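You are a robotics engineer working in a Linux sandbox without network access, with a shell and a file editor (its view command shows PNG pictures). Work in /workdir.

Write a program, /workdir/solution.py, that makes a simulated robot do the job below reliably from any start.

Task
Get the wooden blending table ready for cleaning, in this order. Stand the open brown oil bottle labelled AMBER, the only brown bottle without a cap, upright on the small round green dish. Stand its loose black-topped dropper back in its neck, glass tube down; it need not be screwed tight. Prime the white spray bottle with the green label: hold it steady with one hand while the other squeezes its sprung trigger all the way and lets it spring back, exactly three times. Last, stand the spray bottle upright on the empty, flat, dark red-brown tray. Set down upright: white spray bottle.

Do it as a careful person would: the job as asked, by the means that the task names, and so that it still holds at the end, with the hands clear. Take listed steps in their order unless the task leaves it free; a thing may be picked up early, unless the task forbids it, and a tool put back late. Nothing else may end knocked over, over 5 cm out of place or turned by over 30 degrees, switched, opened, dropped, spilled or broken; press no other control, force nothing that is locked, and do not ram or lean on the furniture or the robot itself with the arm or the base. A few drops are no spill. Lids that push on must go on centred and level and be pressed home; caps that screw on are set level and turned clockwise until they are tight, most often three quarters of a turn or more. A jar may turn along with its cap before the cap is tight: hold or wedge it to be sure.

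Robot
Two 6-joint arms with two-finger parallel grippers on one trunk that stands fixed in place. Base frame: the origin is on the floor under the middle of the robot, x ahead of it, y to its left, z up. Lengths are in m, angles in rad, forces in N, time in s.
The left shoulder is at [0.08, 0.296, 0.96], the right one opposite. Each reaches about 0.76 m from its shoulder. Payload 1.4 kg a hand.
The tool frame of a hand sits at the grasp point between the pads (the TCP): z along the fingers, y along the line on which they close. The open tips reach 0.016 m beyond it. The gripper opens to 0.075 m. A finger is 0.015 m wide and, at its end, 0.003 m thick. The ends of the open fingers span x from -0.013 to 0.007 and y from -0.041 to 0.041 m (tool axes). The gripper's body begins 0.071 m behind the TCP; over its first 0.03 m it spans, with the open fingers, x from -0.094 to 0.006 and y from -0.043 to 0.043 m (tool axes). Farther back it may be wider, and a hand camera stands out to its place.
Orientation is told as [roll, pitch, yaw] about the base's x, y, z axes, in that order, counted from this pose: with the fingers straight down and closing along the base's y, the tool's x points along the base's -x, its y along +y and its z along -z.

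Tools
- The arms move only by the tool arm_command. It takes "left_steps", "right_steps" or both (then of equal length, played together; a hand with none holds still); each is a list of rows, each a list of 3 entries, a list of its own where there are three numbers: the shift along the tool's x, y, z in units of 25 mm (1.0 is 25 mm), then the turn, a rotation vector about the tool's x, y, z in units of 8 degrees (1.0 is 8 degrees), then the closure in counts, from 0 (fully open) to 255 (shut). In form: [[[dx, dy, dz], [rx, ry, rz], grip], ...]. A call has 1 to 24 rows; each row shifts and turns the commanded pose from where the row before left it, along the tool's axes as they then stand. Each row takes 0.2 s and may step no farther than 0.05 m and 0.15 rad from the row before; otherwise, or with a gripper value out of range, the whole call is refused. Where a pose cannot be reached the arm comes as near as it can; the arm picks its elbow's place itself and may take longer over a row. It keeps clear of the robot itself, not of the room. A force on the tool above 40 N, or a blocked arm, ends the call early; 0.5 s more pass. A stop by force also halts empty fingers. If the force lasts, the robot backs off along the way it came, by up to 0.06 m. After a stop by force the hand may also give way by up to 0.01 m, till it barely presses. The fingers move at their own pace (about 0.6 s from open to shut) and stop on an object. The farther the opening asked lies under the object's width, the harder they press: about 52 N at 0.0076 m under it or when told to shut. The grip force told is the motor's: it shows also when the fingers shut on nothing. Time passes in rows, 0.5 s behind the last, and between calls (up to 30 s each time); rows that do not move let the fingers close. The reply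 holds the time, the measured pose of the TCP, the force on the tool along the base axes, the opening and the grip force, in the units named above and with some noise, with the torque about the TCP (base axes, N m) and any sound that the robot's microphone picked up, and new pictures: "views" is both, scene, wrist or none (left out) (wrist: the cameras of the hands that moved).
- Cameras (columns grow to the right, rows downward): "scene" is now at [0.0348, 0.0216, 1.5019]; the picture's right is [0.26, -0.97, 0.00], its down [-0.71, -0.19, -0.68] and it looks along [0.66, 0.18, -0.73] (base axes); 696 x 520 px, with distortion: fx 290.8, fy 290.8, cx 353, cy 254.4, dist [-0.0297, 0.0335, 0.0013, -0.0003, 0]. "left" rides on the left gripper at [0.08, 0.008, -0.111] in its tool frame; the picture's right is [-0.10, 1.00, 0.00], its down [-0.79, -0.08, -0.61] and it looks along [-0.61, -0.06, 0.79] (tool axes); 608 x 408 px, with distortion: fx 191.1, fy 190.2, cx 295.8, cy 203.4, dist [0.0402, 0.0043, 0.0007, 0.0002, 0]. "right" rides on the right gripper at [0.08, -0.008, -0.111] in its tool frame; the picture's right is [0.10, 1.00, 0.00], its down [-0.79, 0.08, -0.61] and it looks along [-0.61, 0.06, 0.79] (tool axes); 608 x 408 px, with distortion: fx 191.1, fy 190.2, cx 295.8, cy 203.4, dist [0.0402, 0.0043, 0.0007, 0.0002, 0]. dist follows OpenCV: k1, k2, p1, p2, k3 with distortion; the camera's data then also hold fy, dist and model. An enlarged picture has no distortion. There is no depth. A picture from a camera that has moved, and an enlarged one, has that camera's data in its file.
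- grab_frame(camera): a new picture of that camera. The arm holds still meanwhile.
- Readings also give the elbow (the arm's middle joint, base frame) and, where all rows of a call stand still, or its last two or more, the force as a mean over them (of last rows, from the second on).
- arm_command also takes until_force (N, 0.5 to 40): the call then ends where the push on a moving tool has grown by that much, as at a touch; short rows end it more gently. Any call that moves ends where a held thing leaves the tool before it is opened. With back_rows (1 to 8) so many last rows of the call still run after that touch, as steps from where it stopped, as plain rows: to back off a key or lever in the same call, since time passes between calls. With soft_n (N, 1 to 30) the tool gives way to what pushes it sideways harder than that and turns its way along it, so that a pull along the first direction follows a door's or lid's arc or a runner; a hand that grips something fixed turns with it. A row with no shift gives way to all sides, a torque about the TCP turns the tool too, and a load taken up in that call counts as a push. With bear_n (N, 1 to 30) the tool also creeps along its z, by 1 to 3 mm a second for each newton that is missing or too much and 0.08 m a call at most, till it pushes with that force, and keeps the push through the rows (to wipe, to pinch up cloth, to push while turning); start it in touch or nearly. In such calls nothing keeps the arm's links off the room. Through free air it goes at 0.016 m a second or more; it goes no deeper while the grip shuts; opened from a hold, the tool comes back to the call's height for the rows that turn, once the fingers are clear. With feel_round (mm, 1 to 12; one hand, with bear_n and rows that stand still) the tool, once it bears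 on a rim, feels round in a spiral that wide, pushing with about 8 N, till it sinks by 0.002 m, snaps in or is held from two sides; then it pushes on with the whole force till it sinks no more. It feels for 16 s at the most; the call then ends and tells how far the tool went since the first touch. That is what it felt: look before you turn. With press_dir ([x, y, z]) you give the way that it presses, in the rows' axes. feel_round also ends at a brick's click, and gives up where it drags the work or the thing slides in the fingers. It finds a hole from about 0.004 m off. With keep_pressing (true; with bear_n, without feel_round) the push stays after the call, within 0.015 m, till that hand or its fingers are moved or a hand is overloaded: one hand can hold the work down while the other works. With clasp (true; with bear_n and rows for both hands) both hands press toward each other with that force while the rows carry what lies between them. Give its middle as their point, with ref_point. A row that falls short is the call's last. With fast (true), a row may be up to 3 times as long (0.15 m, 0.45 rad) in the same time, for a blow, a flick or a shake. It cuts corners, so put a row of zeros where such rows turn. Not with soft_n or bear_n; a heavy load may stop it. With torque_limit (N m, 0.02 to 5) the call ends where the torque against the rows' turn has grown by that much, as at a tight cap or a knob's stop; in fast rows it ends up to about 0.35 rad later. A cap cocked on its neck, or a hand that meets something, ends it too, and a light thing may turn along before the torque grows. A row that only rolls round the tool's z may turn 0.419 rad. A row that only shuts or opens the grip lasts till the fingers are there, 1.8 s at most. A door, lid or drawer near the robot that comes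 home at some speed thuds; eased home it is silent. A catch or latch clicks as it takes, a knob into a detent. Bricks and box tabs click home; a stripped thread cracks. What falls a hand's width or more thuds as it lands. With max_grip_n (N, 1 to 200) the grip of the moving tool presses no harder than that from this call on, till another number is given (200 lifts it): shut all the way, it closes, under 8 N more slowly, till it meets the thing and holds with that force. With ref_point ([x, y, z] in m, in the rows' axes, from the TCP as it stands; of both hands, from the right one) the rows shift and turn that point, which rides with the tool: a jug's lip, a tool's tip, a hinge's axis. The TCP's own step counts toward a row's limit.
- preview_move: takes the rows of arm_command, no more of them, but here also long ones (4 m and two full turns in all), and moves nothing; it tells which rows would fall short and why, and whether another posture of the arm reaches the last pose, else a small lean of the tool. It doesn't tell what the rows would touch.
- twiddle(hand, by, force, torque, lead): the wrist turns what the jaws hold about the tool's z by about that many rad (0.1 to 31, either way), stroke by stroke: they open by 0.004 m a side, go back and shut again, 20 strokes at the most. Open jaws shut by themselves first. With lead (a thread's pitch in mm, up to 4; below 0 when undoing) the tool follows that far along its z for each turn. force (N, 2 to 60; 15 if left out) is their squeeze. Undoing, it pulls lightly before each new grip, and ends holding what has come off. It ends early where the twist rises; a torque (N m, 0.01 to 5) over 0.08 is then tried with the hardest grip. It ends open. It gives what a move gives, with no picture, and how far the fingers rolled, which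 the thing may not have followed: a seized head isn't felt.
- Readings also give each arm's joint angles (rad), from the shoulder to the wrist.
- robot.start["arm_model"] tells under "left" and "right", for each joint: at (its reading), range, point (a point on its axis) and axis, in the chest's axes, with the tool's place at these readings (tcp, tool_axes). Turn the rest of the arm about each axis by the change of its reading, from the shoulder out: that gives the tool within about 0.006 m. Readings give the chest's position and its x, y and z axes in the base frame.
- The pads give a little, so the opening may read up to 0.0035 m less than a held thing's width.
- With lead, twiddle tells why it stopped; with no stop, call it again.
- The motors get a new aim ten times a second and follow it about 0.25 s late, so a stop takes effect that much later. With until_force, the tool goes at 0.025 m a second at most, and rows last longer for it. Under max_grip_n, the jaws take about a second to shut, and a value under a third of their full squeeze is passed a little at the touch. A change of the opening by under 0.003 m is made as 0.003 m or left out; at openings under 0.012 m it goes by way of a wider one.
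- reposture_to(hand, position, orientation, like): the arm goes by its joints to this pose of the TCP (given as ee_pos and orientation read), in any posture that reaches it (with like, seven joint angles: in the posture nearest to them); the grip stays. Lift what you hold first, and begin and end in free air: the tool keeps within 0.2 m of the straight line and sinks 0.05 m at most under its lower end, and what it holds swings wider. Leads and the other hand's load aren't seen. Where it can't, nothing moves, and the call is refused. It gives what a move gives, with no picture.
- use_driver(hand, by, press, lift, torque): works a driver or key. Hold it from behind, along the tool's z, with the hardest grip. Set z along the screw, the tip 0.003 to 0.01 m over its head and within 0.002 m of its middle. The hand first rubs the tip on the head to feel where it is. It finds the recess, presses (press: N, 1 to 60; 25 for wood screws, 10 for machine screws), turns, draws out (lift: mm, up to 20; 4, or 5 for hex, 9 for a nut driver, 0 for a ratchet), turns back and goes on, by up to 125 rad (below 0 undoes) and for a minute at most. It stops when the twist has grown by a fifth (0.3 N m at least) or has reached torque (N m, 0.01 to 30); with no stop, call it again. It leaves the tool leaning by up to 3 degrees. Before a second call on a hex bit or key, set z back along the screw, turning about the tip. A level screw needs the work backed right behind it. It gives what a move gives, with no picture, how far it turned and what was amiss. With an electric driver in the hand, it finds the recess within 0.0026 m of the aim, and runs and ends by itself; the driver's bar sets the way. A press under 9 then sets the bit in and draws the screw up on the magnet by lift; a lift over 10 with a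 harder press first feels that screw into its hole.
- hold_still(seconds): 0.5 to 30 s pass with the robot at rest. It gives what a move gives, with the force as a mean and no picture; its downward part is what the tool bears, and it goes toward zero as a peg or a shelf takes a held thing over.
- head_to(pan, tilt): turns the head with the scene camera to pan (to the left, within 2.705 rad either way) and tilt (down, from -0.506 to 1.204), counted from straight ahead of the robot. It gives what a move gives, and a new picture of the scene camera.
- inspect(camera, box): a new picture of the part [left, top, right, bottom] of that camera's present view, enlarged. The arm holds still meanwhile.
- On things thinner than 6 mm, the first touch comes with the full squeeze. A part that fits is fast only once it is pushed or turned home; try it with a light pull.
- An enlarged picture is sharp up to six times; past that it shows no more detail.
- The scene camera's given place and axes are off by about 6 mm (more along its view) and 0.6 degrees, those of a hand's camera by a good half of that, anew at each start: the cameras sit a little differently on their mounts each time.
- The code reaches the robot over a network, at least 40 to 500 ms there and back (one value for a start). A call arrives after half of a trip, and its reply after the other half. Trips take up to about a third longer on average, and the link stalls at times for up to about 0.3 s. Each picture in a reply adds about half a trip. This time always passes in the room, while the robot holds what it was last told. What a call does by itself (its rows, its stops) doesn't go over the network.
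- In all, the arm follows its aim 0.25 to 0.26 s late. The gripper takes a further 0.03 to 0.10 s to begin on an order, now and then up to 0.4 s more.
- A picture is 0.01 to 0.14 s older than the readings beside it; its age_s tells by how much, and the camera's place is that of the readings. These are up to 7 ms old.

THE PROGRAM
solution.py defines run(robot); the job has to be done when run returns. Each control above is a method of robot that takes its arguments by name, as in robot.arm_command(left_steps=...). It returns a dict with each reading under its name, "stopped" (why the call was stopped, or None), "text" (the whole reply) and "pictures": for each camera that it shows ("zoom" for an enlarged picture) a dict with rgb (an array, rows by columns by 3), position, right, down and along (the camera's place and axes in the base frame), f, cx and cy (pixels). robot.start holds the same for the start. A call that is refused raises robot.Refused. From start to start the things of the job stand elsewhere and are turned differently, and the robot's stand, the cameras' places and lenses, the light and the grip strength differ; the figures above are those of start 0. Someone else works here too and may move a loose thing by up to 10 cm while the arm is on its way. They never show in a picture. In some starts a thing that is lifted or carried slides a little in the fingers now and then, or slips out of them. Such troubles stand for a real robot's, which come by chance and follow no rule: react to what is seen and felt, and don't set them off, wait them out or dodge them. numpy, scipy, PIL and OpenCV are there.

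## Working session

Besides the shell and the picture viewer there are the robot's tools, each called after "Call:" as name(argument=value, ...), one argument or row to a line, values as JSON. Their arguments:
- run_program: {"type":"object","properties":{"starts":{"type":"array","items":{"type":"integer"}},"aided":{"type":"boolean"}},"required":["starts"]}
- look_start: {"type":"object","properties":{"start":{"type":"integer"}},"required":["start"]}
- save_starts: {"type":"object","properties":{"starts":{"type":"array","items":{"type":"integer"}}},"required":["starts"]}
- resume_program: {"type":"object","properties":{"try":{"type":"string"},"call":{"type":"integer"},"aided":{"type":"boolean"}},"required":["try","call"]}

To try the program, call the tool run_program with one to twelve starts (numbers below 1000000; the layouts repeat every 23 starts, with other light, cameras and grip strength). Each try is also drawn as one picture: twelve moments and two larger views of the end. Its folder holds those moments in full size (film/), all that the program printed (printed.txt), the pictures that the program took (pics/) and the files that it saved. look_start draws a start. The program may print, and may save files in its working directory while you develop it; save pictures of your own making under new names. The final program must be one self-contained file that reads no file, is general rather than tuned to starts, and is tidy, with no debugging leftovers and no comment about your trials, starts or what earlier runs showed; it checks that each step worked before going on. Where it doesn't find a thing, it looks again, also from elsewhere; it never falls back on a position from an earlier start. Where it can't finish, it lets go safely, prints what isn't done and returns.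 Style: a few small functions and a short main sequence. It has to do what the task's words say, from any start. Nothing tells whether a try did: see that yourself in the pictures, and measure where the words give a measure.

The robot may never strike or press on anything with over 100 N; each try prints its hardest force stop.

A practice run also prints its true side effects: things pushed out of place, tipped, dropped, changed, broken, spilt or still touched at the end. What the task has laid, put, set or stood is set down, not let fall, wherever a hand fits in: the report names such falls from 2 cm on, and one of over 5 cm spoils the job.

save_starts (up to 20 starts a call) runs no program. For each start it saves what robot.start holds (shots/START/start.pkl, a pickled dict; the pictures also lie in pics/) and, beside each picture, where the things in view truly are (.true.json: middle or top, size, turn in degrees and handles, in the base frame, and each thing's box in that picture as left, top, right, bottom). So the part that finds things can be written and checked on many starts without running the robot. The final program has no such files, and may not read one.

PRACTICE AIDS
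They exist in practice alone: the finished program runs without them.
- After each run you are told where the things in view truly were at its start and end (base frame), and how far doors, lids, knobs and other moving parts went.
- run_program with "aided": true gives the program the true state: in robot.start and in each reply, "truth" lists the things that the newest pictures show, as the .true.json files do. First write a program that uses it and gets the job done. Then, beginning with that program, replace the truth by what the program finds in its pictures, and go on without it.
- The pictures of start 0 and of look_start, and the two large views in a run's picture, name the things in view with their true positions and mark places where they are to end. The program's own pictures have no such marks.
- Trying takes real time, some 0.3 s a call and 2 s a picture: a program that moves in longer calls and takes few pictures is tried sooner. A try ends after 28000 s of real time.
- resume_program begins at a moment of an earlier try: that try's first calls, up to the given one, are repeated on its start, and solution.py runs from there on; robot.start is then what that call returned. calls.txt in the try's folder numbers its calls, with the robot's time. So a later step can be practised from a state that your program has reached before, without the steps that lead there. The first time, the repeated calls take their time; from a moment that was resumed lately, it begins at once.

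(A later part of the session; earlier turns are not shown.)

View /workdir/view/a.png

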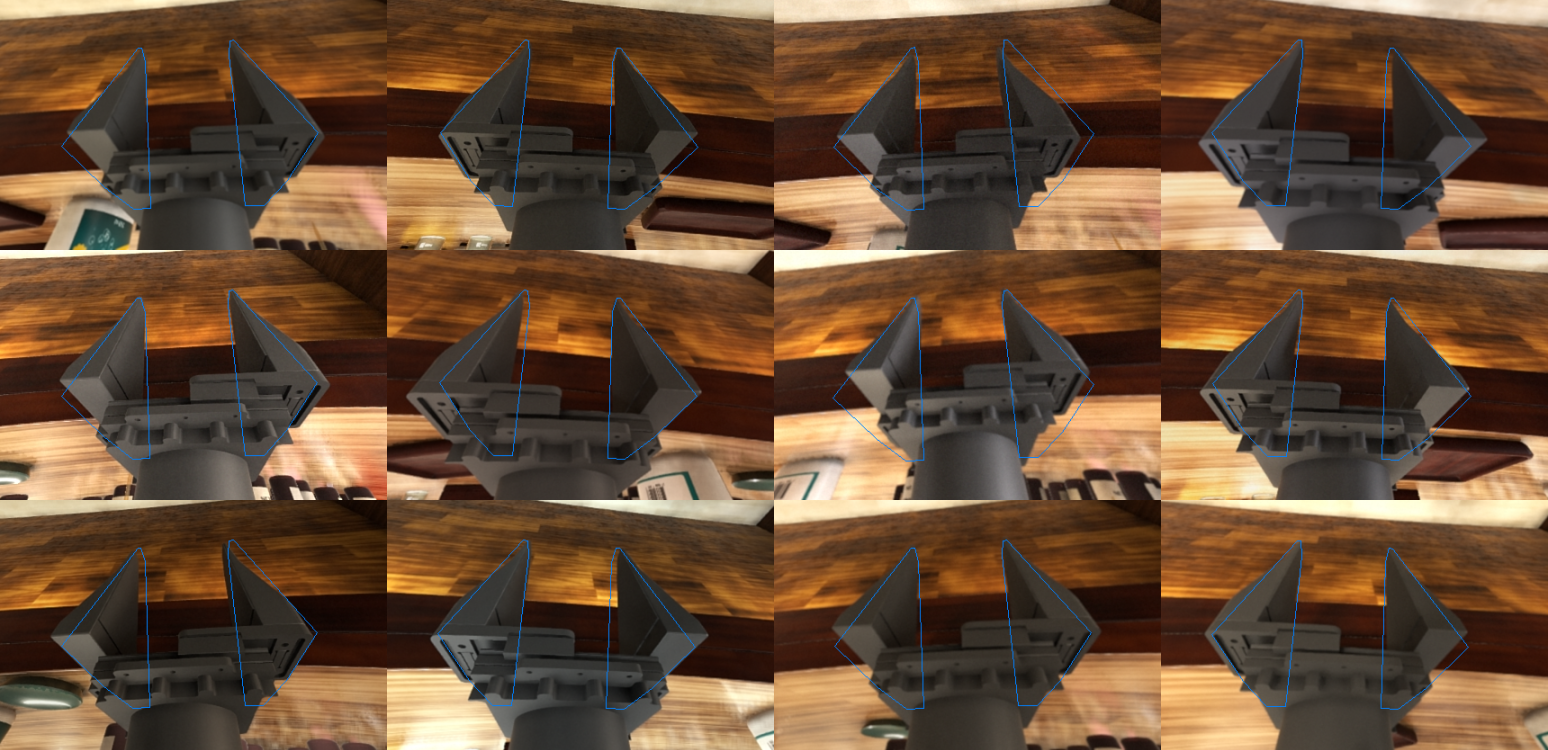

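```bash
cd /workdir && wc -l src/* && cat src/10_head* src/20_view* src/30_shapes*
```

```text
   81 src/10_head.py
  102 src/20_view.py
   54 src/30_shapes.py
  133 src/40_fit.py
   77 src/45_find.py
  125 src/50_arm.py
  172 src/60_plan.py
  128 src/65_bench.py
  207 src/70_moves.py
  237 src/80_main.py
 1316 total
"""Oil bottle onto the dish, dropper into its neck, spray bottle primed and stood on the tray."""
from collections import namedtuple

import cv2
import numpy as np
from scipy.optimize import least_squares
from scipy.spatial.transform import Rotation, Slerp

TABLE = 0.93
UP = np.array([0.0, 0.0, 1.0])
DEG = np.pi / 180


class Setback(Exception):
    """A step did not go as planned."""


# ---------------------------------------------------------------- poses

Pose = namedtuple("Pose", "p R")
FINGERS_DOWN = np.diag([-1.0, 1.0, -1.0])
FINGERS_AHEAD = np.array([[0.0, 0.0, 1.0], [0.0, 1.0, 0.0], [-1.0, 0.0, 0.0]])


def rot(vector):
    return Rotation.from_rotvec(vector).as_matrix()


def rotvec(matrix):
    return Rotation.from_matrix(matrix).as_rotvec()


def unit(v):
    return v / np.linalg.norm(v, axis=-1, keepdims=True)


def level(heading):
    return np.array([np.cos(heading), np.sin(heading), 0.0])


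def bearing(v):
    return np.arctan2(v[1], v[0])


def aim(heading, pitch):
    """Tool axes with the fingers pointing along heading, pitch below the horizontal."""
    return rot(UP * heading) @ rot([0, pitch, 0]) @ FINGERS_AHEAD


def shifted(pose, by):
    return Pose(pose.p + by, pose.R)


def within(frame, pose):
    """The pose as seen from frame."""
    return Pose((pose.p - frame.p) @ frame.R, frame.R.T @ pose.R)


def riding(frame, local):
    """The pose of what lies at local within frame."""
    return Pose(frame.p + frame.R @ local.p, frame.R @ local.R)


def apart(a, b):
    """The distance of two poses as seen from above."""
    return np.linalg.norm((a.p - b.p)[:2])


def lean(pose):
    return np.arccos(pose.R[2, 2].clip(-1, 1))


def paced(way, step):
    """Poses along a way of poses, at most step apart, that start and end gently."""
    turns = Rotation.from_matrix([pose.R for pose in way])
    points = np.array([pose.p for pose in way])
    lengths = np.maximum(np.linalg.norm(np.diff(points, axis=0), axis=1), 0.3 * (turns[1:] * turns[:-1].inv()).magnitude())
    marks = np.r_[0, np.cumsum(lengths + 1e-9)]
    t = np.linspace(0, 1, int(np.ceil(1.5 * marks[-1] / step)) + 1)[1:]
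    at = marks[-1] * (t * t * (3 - 2 * t)).clip(0, 1)
    return list(map(Pose, np.stack([np.interp(at, marks, x) for x in points.T], 1), Slerp(marks, turns)(at).as_matrix()))


# ---------------------------------------------------------------- pictures

class View:
    """A picture with its camera; turn and shift correct the camera's told pose."""

    def __init__(self, picture, turn=np.eye(3), shift=np.zeros(3)):
        self.rgb = picture["rgb"]
        self.size = np.array(self.rgb.shape[1::-1])
        self.position = picture["position"] + shift
        self.axes = np.array([picture[k] for k in ("right", "down", "along")]) @ turn.T
        self.focal = np.array([picture["f"], picture.get("fy", picture["f"])])
        self.centre = np.array([picture["cx"], picture["cy"]])
        self.dist = np.array(picture.get("dist", np.zeros(5)), float)

    def pixels(self, points):
        local = (points - self.position) @ self.axes.T
        xy = local[..., :2] / np.maximum(local[..., 2:], 1e-3)
        r2 = np.minimum((xy * xy).sum(-1, keepdims=True), 5)
        k1, k2, p1, p2, _ = self.dist
        swirl = np.array([p2, p1])
        xy = xy * (1 + k1 * r2 + k2 * r2 * r2 + 2 * (xy @ swirl)[..., None]) + swirl * r2
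        return self.centre + self.focal * xy

    def rays(self, pixels):
        xy = (np.reshape(pixels, (-1, 1, 2)) - self.centre) / self.focal
        xy = cv2.undistortPoints(xy, np.eye(3), self.dist).reshape(-1, 2)
        return unit(np.c_[xy, np.ones(len(xy))] @ self.axes)

    def depth(self, points):
        return (points - self.position) @ self.axes[2]

    def shows(self, pixels):
        return ((pixels >= 0) & (pixels <= self.size - 1)).all(-1)


def sample(image, pixels):
    """The image's values at pixels (any shape by 2), interpolated."""
    flat = pixels.reshape(-1, 2).astype(np.float32)
    padded = np.resize(flat, (len(flat) // 1024 + 1, 1024, 2))
    values = cv2.remap(image, padded, None, cv2.INTER_LINEAR, borderMode=cv2.BORDER_REPLICATE)
    return values.reshape(-1, *image.shape[2:])[:len(flat)].reshape(pixels.shape[:-1] + image.shape[2:])


def ramp(values, zero, one):
    return np.clip((values - zero) / (one - zero), 0, 1)


def table_grid(step):
    x, y = np.meshgrid(np.arange(0.28, 0.86, step), np.arange(-0.56, 0.66, step), indexing="ij")
    return np.stack([x, y, np.full_like(x, TABLE)], -1)


def wood_colour(view):
    """The table top's colour in this view, in a list that is empty if it isn't shown: the reference for all colours."""
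    pixels = view.pixels(table_grid(0.01))
    seen = sample(view.rgb, pixels[view.shows(pixels)]).astype(float).reshape(-1, 3)
    wood = seen[(seen[:, 2] < 0.7 * seen[:, 0]) & (seen[:, 1] > 0.55 * seen[:, 0]) & (seen[:, 0] > 90)]
    return [np.median(wood, 0)] if len(wood) > 30 else []


def colour_maps(view, wood):
    """For each colour class, how well each pixel belongs to it (0 to 1)."""
    rgb = (cv2.GaussianBlur(view.rgb.astype(np.float32), (0, 0), 0.7) / wood * [1, 0.71, 0.45]).astype(np.float32)
    r, g, b = cv2.split(rgb + 0.02)
    green = ramp(g / r, 1.0, 1.12) * ramp(g, 0.12, 0.2) * ramp(b / g, 1.25, 1.1)
    maps = {
        "rgb": rgb,
        "dark": ramp(r, 0.55, 0.35) * (1 - green),
        "black": ramp(r, 0.3, 0.17) * (1 - green),
        "green": green,
        "teal": ramp(g / r, 0.95, 1.15) * ramp(g, 0.07, 0.13) * ramp(b / r, 0.8, 1.0),
        "pale": ramp(b / r, 0.62, 0.76) * ramp(r, 0.4, 0.55) * (1 - green),
        "glaze": ramp(g / r, 0.87, 0.98) * ramp(g, 0.08, 0.15),
        "white": ramp(b / r, 0.55, 0.68) * ramp(g, 0.12, 0.25),
        "tray": np.maximum(ramp(g, 0.2, 0.13), ramp(g, 0.45, 0.35) * ramp(b / g, 0.68, 0.8)) * ramp(g / r, 1.1, 1.0),
        "dim": ramp(g, 0.47, 0.35) * ramp(r, 0.12, 0.2) * ramp(g / r, 1.02, 0.92),
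    }
    maps["oil"] = np.maximum(maps["dark"], maps["pale"])
    maps["label"] = np.maximum(maps["dark"], maps["white"] * (1 - green))
    return maps


def squaring(view, free):
    """The turn of the view that makes the room's straight edges upright and square."""
    grey = (255 * (cv2.cvtColor(view.rgb, cv2.COLOR_RGB2GRAY) / 255) ** 0.7).astype(np.uint8)
    ends = cv2.createLineSegmentDetector().detect(grey)[0].reshape(-1, 2, 2)
    length = np.linalg.norm(ends[:, 0] - ends[:, 1], axis=1)
    keep = (length > 12) & (sample(free, ends.mean(1)) > 0)
    a, b = view.rays(ends[keep, 0]), view.rays(ends[keep, 1])
    middle, normal, weight = unit(a + b), unit(np.cross(a, b)), np.sqrt(length[keep].clip(None, 80) / 20)

    def slants(x):
        return normal @ rot(x).T / np.sqrt((1 - (middle @ rot(x).T) ** 2).clip(0.05)) / DEG

    x = np.zeros(3)
    for scale in (5, 3, 2, 1.3, 1, 0.7):
        nearest = np.arange(len(normal)), np.abs(slants(x)).argmin(1)
        trust = weight / (1 + (slants(x)[nearest] / scale) ** 2)
        x = least_squares(lambda x: np.r_[trust * slants(x)[nearest], x / (4 * DEG)], x).x
    return rot(x)


# ---------------------------------------------------------------- the things' shapes
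# Convex parts as point clouds; the origin is the middle of the foot, x along the nozzle.

def rings(*levels, power=2):
    """Stacked rings from (half length, half width, height) in mm; a higher power squares them."""
    a = np.arange(0, 360, 7.5) * DEG
    c, s = (np.sign(f) * np.abs(f) ** (2 / power) for f in (np.cos(a), np.sin(a)))
    return np.vstack([np.c_[x * c, y * s, np.full_like(a, z)] for x, y, z in levels]) / 1000


def turned(*profile):
    return rings(*[(r, r, z) for r, z in profile])


def slab(half, *corners):
    """A plate of the given half thickness with (x, z) corners, in mm."""
    return np.array([(x, y, z) for x, z in corners for y in (-half, half)]) / 1000


SHAPES = {
    "bottle": [("label", turned((22.4, 14.1), (22.4, 54.4))),
               ("dark", turned((20.2, 0), (22.1, 2.5), (22.1, 14.1))),
               ("dark", turned((22.1, 54.4), (22.1, 62), (21.4, 67), (18.4, 72), (13.5, 76), (9.5, 78.5))),
               ("dark", turned((8.9, 78), (8.9, 93)))],
    "dropper": [("black", turned((13.15, 62.4), (13.15, 80.3), (11.6, 82.8))),
                ("black", turned((6.7, 82.8), (6.7, 95))),
                ("black", turned((6.7, 94), (7.5, 101.6), (6.2, 107.4), (2.5, 109.8)))],
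    "dish": [("glaze", turned((39, 8.5), (39, 10)))],
    "tray": [("tray", rings((72.3, 52.3, 1), (74.5, 54.5, 7), (74.3, 54.3, 11.5), power=15))],
    "spray": [("white", rings((47, 25, 0), *[(51, 29, z) for z in (6, 40, 70, 100)], (47, 27.5, 120), (37, 23.5, 140), power=2.8)),
              ("white", rings((37, 23.5, 140), (24, 18, 160), (17, 15, 172), power=2.3)),
              ("white", turned((15, 172), (13, 182), (13, 208))),
              ("white", slab(11, (-37, 238), (-20, 238), (43, 248), (44, 268), (-22, 269), (-31, 261))),
              ("white", slab(11, (-40, 231), (-35, 226), (-20, 238), (-37, 238))),
              ("teal", turned((16, 208), (16, 227))),
              ("teal", turned((10.5, 227), (10.5, 238))),
              ("teal", slab(5, (33.5, 245), (39.5, 246), (46, 222), (40, 222))),
              ("teal", slab(5, (40, 222), (46, 222), (44.5, 201), (38.5, 201))),
              ("teal", slab(7, (45, 252), (57, 252), (57, 267), (45, 267)))],
}


def middle_of(shape):
    return np.mean([cloud.mean(0) for _, cloud in shape], 0)


def place(pose, local):
    return pose.p + local @ pose.R.T


def standing(p, yaw=0.0):
    return Pose(np.array([p[0], p[1], TABLE]), rot(UP * yaw))
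```

```bash
cd /workdir && cat src/40_fit* src/45_find*
```

```text
# ---------------------------------------------------------------- fitting outlines

def uncovered(view, covers):
    """The mask of the pixels that these convex clouds leave free."""
    free = np.ones(view.rgb.shape[:2], np.uint8)
    for cloud in covers:
        if view.depth(cloud).min() > 0.02:
            cv2.fillConvexPoly(free, cv2.convexHull(view.pixels(cloud).astype(np.int32)), 0)
    return free


class Sight:
    """A view with its colour maps and the mask of its free pixels."""

    def __init__(self, view, wood, covers=()):
        self.view, self.maps, self.free = view, colour_maps(view, wood), uncovered(view, covers)

    def shows(self, pixels):
        return self.view.shows(pixels) & (sample(self.free, pixels) > 0)


def outline(view, shape, pose, count=50):
    """For each part: its colour, and the local points, pixels and outward normals of its visible outline."""
    hulls, toward = [], ((view.position - pose.p) @ pose.R) * [1, 1, 0]
    for colour, cloud in shape:
        pixels = view.pixels(place(pose, cloud)).astype(np.float32)
        near = np.flatnonzero((np.abs(pixels - view.size / 2) < 2 * view.size).all(1))
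        if len(near) > 3:
            order = near[cv2.convexHull(pixels[near], returnPoints=False)[:, 0]]
            hulls.append((colour, cloud[order], pixels[order], cloud.mean(0)))
    spacing = min(sum(cv2.arcLength(h[2], True) for h in hulls) / (count * (1 + len(hulls))), 400 / count)
    parts = []
    for colour, corners, hull, _ in hulls:
        sides = np.roll(hull, -1, 0) - hull
        lengths = np.r_[0, np.cumsum(np.linalg.norm(sides, axis=1))]
        marks = np.arange(0, lengths[-1] - 0.1, spacing / (4 if colour == "teal" else 1))
        at = np.interp(marks, lengths, np.arange(len(lengths)))
        k, share = at.astype(int), (at % 1)[:, None]
        local = corners[k] + share * (np.roll(corners, -1, 0) - corners)[k]
        pixels, normals = view.pixels(place(pose, local)), unit(sides[k][:, ::-1] * [1, -1])
        keep = (np.abs(pixels - view.size / 2) < 0.7 * view.size).all(1)
        for other_colour, _, other, middle in hulls:
            if other is not hull:
                beside = np.array([cv2.pointPolygonTest(other, q, False) < 0 for q in pixels + 2 * normals])
                keep &= beside | (((local - middle) @ toward > 0) & ([colour, other_colour].count("teal") == 1))
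        if keep.any():
            parts.append((colour, local[keep], pixels[keep], normals[keep]))
    return parts


def slide(sight, shape, pose, reach):
    """Score and pose where the outline, slid across the picture by up to reach, best parts colour from ground."""
    view = sight.view
    metres = view.depth(place(pose, middle_of(shape))) / view.focal[0]
    steps = np.linspace(-reach, reach, 21) / metres
    shifts = np.stack(np.meshgrid(steps, steps), -1).reshape(-1, 1, 2)
    gap, contrasts, shown = max(2.0, steps[1] - steps[0]), [], []
    for colour, _, pixels, normals in outline(view, shape, pose, 25):
        at = pixels + shifts
        contrasts.append(sample(sight.maps[colour], at - gap * normals) - sample(sight.maps[colour], at + gap * normals))
        shown.append(sight.shows(at))
    if not shown:
        return 0.0, pose
    shown = np.hstack(shown)
    score = (np.hstack(contrasts) * shown).mean(1) / shown.mean(1).clip(0.4)
    return score.max(), shifted(pose, shifts[score.argmax(), 0] @ view.axes[:2] * metres)


def edges(sight, shape, pose, width):
    """Outline points, the pixels of the nearby edges, the normals, and how sure each edge is."""
    offsets = np.arange(-np.ceil(2.5 * width) - 3, np.ceil(2.5 * width) + 4)
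    found = [(np.zeros((0, 3)), np.zeros((0, 2)), np.zeros((0, 2)), np.zeros(0))]
    for colour, local, pixels, normals in outline(sight.view, shape, pose):
        line = pixels[:, None] + offsets[:, None] * normals[:, None]
        rgb, member = sample(sight.maps["rgb"], line), sample(sight.maps[colour], line)
        change = np.linalg.norm(rgb[:, 4:-2] - rgb[:, 2:-4], axis=2)
        own = member[:, :-6] * (1 - 0.7 * member[:, 6:]) * np.exp(-0.5 * (offsets[3:-3] / width) ** 2)
        weight = change ** 2 * own + 1e-9
        hit = pixels + normals * (weight @ offsets[3:-3] / weight.sum(1))[:, None]
        sure = (np.minimum(change / 0.1, 1) * own).max(1)
        seen = sight.shows(line[:, 1:-1]).all(1)
        found.append((local[seen], hit[seen], normals[seen], sure[seen]))
    return [np.concatenate(column) for column in zip(*found)]


def tube_line(sight, pose, reach):
    """Like edges, for the middle of the dropper's faint glass tube: a ridge 6 mm wide that runs its whole length."""
    view, cell, half = sight.view, 0.00025, 11
    local = np.outer(np.linspace(0.009, 0.044, 36), UP)
    pixels = view.pixels(place(pose, local))
    normal = unit(pixels[-1] - pixels[0])[::-1] * [1, -1]
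    across = normal * (cell * view.focal[0] / view.depth(place(pose, local)))[:, None]
    shifts, slants = np.arange(-int(reach / cell), int(reach / cell) + 1), np.arange(-12, 13)
    wide = shifts[-1] + slants[-1] + half + 2
    line = pixels[:, None] + np.arange(-wide, wide + 1)[:, None] * across[:, None]
    strip = cv2.GaussianBlur(np.log(sample(sight.maps["rgb"], line) + 0.05), (0, 0), 1.2, sigmaY=2)
    steps = (strip[:, 4:] - strip[:, :-4]) * sight.shows(line)[:, 2:-2, None]
    ridge = -(steps[:, :-2 * half] * steps[:, 2 * half:]).sum(2)
    ridge = np.sign(ridge) * np.tanh(np.sqrt(np.abs(ridge)) / 0.15)
    ways = shifts[:, None, None] + slants[:, None] * np.linspace(-1, 1, len(local))
    scores = ridge[np.arange(len(local)), np.rint(ways).astype(int) + wide - half - 2].mean(2) - 0.001 * slants ** 2
    way = ways[np.unravel_index(scores.argmax(), scores.shape)]
    sure = ramp(scores.max(), 0.15, 0.3) * sight.shows(pixels)
    return local, pixels + way[:, None] * across, np.tile(normal, (len(local), 1)), sure


def fit(sights, shape, guess, spread, start=None, lines=()):
    """The pose that lays the outline on the pictures' edges, and the share of the outline that is confirmed.

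    spread: how far the guess may be off, along x, y, z (m) and about them (rad). lines: more edges, with their sights.
    """
    middle, start = middle_of(shape), start or guess

    def pose_of(x):
        R = rot(x[3:]) @ guess.R
        return Pose(place(guess, middle) + x[:3] - R @ middle, R)

    def misses(x):
        pose = pose_of(x)
        off = [sure * ((sight.view.pixels(place(pose, local)) - hit) * normals).sum(1) / 4
               for sight, (local, hit, normals, sure) in found + list(lines)]
        return np.hstack(off + [x / spread])

    x = np.r_[place(start, middle) - place(guess, middle), rotvec(start.R @ guess.R.T)]
    for width in (8, 6, 4, 3, 2, 2):
        found = [(sight, edges(sight, shape, pose_of(x), width)) for sight in sights]
        sureness = np.hstack([edge[3] for _, edge in found])
        if sureness.sum() < 12:
            return guess, 0.0
        x = least_squares(misses, x, x_scale=np.r_[[0.001] * 3, [0.01] * 3], max_nfev=6).x
    return pose_of(x), float(np.mean(sureness > 0.5))


# ---------------------------------------------------------------- finding things

def lattice(toward, across, heights):
    return np.stack(np.meshgrid(toward, across, heights), -1).reshape(-1, 3) / 1000


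def arc(radii, height, half=180):
    a = np.linspace(-half, half, 12) * DEG
    return np.array([(r * np.cos(t), r * np.sin(t), height) for r in radii for t in a]) / 1000


# Colour, whether it is wanted, and points (toward the camera, across, up) where that is tested.
PROBES = {
    "bottle": [("dark", True, lattice(0, [-10, 0, 10], [68, 76])), ("dark", True, lattice(20, [-7, 0, 7], 5)),
               ("oil", True, lattice(0, [-14, 0, 14], [20, 35, 50])), ("oil", False, arc([33], 0, 80)),
               ("oil", False, lattice(0, [-30, 30, 0], [15, 45, 115]))],
    "dropper": [("black", True, lattice(0, [-6, 0, 6], [68, 74, 80])), ("black", True, lattice(0, 0, [92, 100])),
                ("oil", False, lattice(0, [-20, 20], [62, 72, 82])), ("oil", False, lattice(12, [-8, 0, 8], [40, 52]))],
    "dish": [("green", True, arc([15, 30], 8)), ("green", False, arc([48], 8))],
    "tray": [("dim", True, arc([25, 48], 4)), ("dim", False, arc([100], 4))],
    "spray": [("pale", True, lattice(0, [-15, 0, 15], [105, 130, 150])), ("pale", True, lattice(0, 0, [180, 195, 260])),
              ("pale", True, lattice(22, [-8, 8], 3)), ("pale", False, lattice(0, [-28, 28], [185, 195])),
              ("pale", False, arc([60], 0, 70))],
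}
YAWS = {"spray": np.arange(0, 360, 15) * DEG, "tray": np.arange(0, 180, 10) * DEG}


def candidates(sight, kind, most=5):
    """The places on the table where the colours best suit a standing thing of this kind."""
    spots = table_grid(0.004).reshape(-1, 3)
    score = np.ones(len(spots))
    for colour, wanted, points in PROBES[kind]:
        toward = unit((sight.view.position - spots) * [1, 1, 0])
        frames = np.stack([toward, np.cross(UP, toward), np.broadcast_to(UP, toward.shape)], 1)
        pixels = sight.view.pixels(spots[:, None] + points @ frames)
        values = sample(sight.maps[colour], pixels)
        score *= ((values if wanted else 1 - values) * sight.view.shows(pixels)).mean(1)
        spots, score = spots[score > 0.12], score[score > 0.12]
        if not len(spots):
            return []
    best = []
    for spot in spots[np.argsort(-score)]:
        if len(best) < most and all(np.linalg.norm(spot - other) > 0.045 for other in best):
            best.append(spot)
    return best


def capped(sight, pose):
    """Whether this bottle wears a black cap where an open one shows its brown neck."""
    frame = Pose(pose.p, rot(UP * bearing(sight.view.position - pose.p)))
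    neck, shoulder = (np.median(sample(sight.maps["rgb"][..., 0], sight.view.pixels(place(frame, points))))
                      for points in (lattice(8, range(-5, 6), range(85, 92)), lattice(19, range(-9, 10), range(62, 73))))
    return neck < 0.6 * shoulder


def front_edge(sight):
    """How far ahead the table top begins."""
    grid = table_grid(0.005)[:50, 50:170]
    off = np.median(sample(sight.maps["dim"], sight.view.pixels(grid)), 1) > 0.5
    return grid[np.flatnonzero(off).max() if off.any() else 0, 0, 0]


def clutter(sight, edge, known):
    """Blocks round the dark, tall things that stand on the table besides the known ones."""
    grid = table_grid(0.008)

    def share(colour, heights):
        return np.mean([sample(sight.maps[colour], sight.view.pixels(grid + h * UP)) for h in heights], 0)

    solid = (share("dark", [0.004, 0.07, 0.08, 0.1]) > 0.75) & (share("oil", [0.02, 0.04, 0.055]) > 0.75)
    solid &= sight.view.shows(sight.view.pixels(grid)) & (grid[..., 0] > edge + 0.12)
    for kind, pose in known.items():
        solid &= np.linalg.norm((grid - pose.p)[..., :2], axis=2) > (0.1 if kind == "tray" else 0.055)
    fronts = [strip[marks] for strip, marks in zip(np.array_split(grid, 50, 1), np.array_split(solid, 50, 1))]
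    return [(cells[0, 0] + 0.15, cells[:, 1].mean(), 0, 0.15, 0.012, 0.005, TABLE, TABLE + 0.13) for cells in fronts if len(cells) > 3]
```

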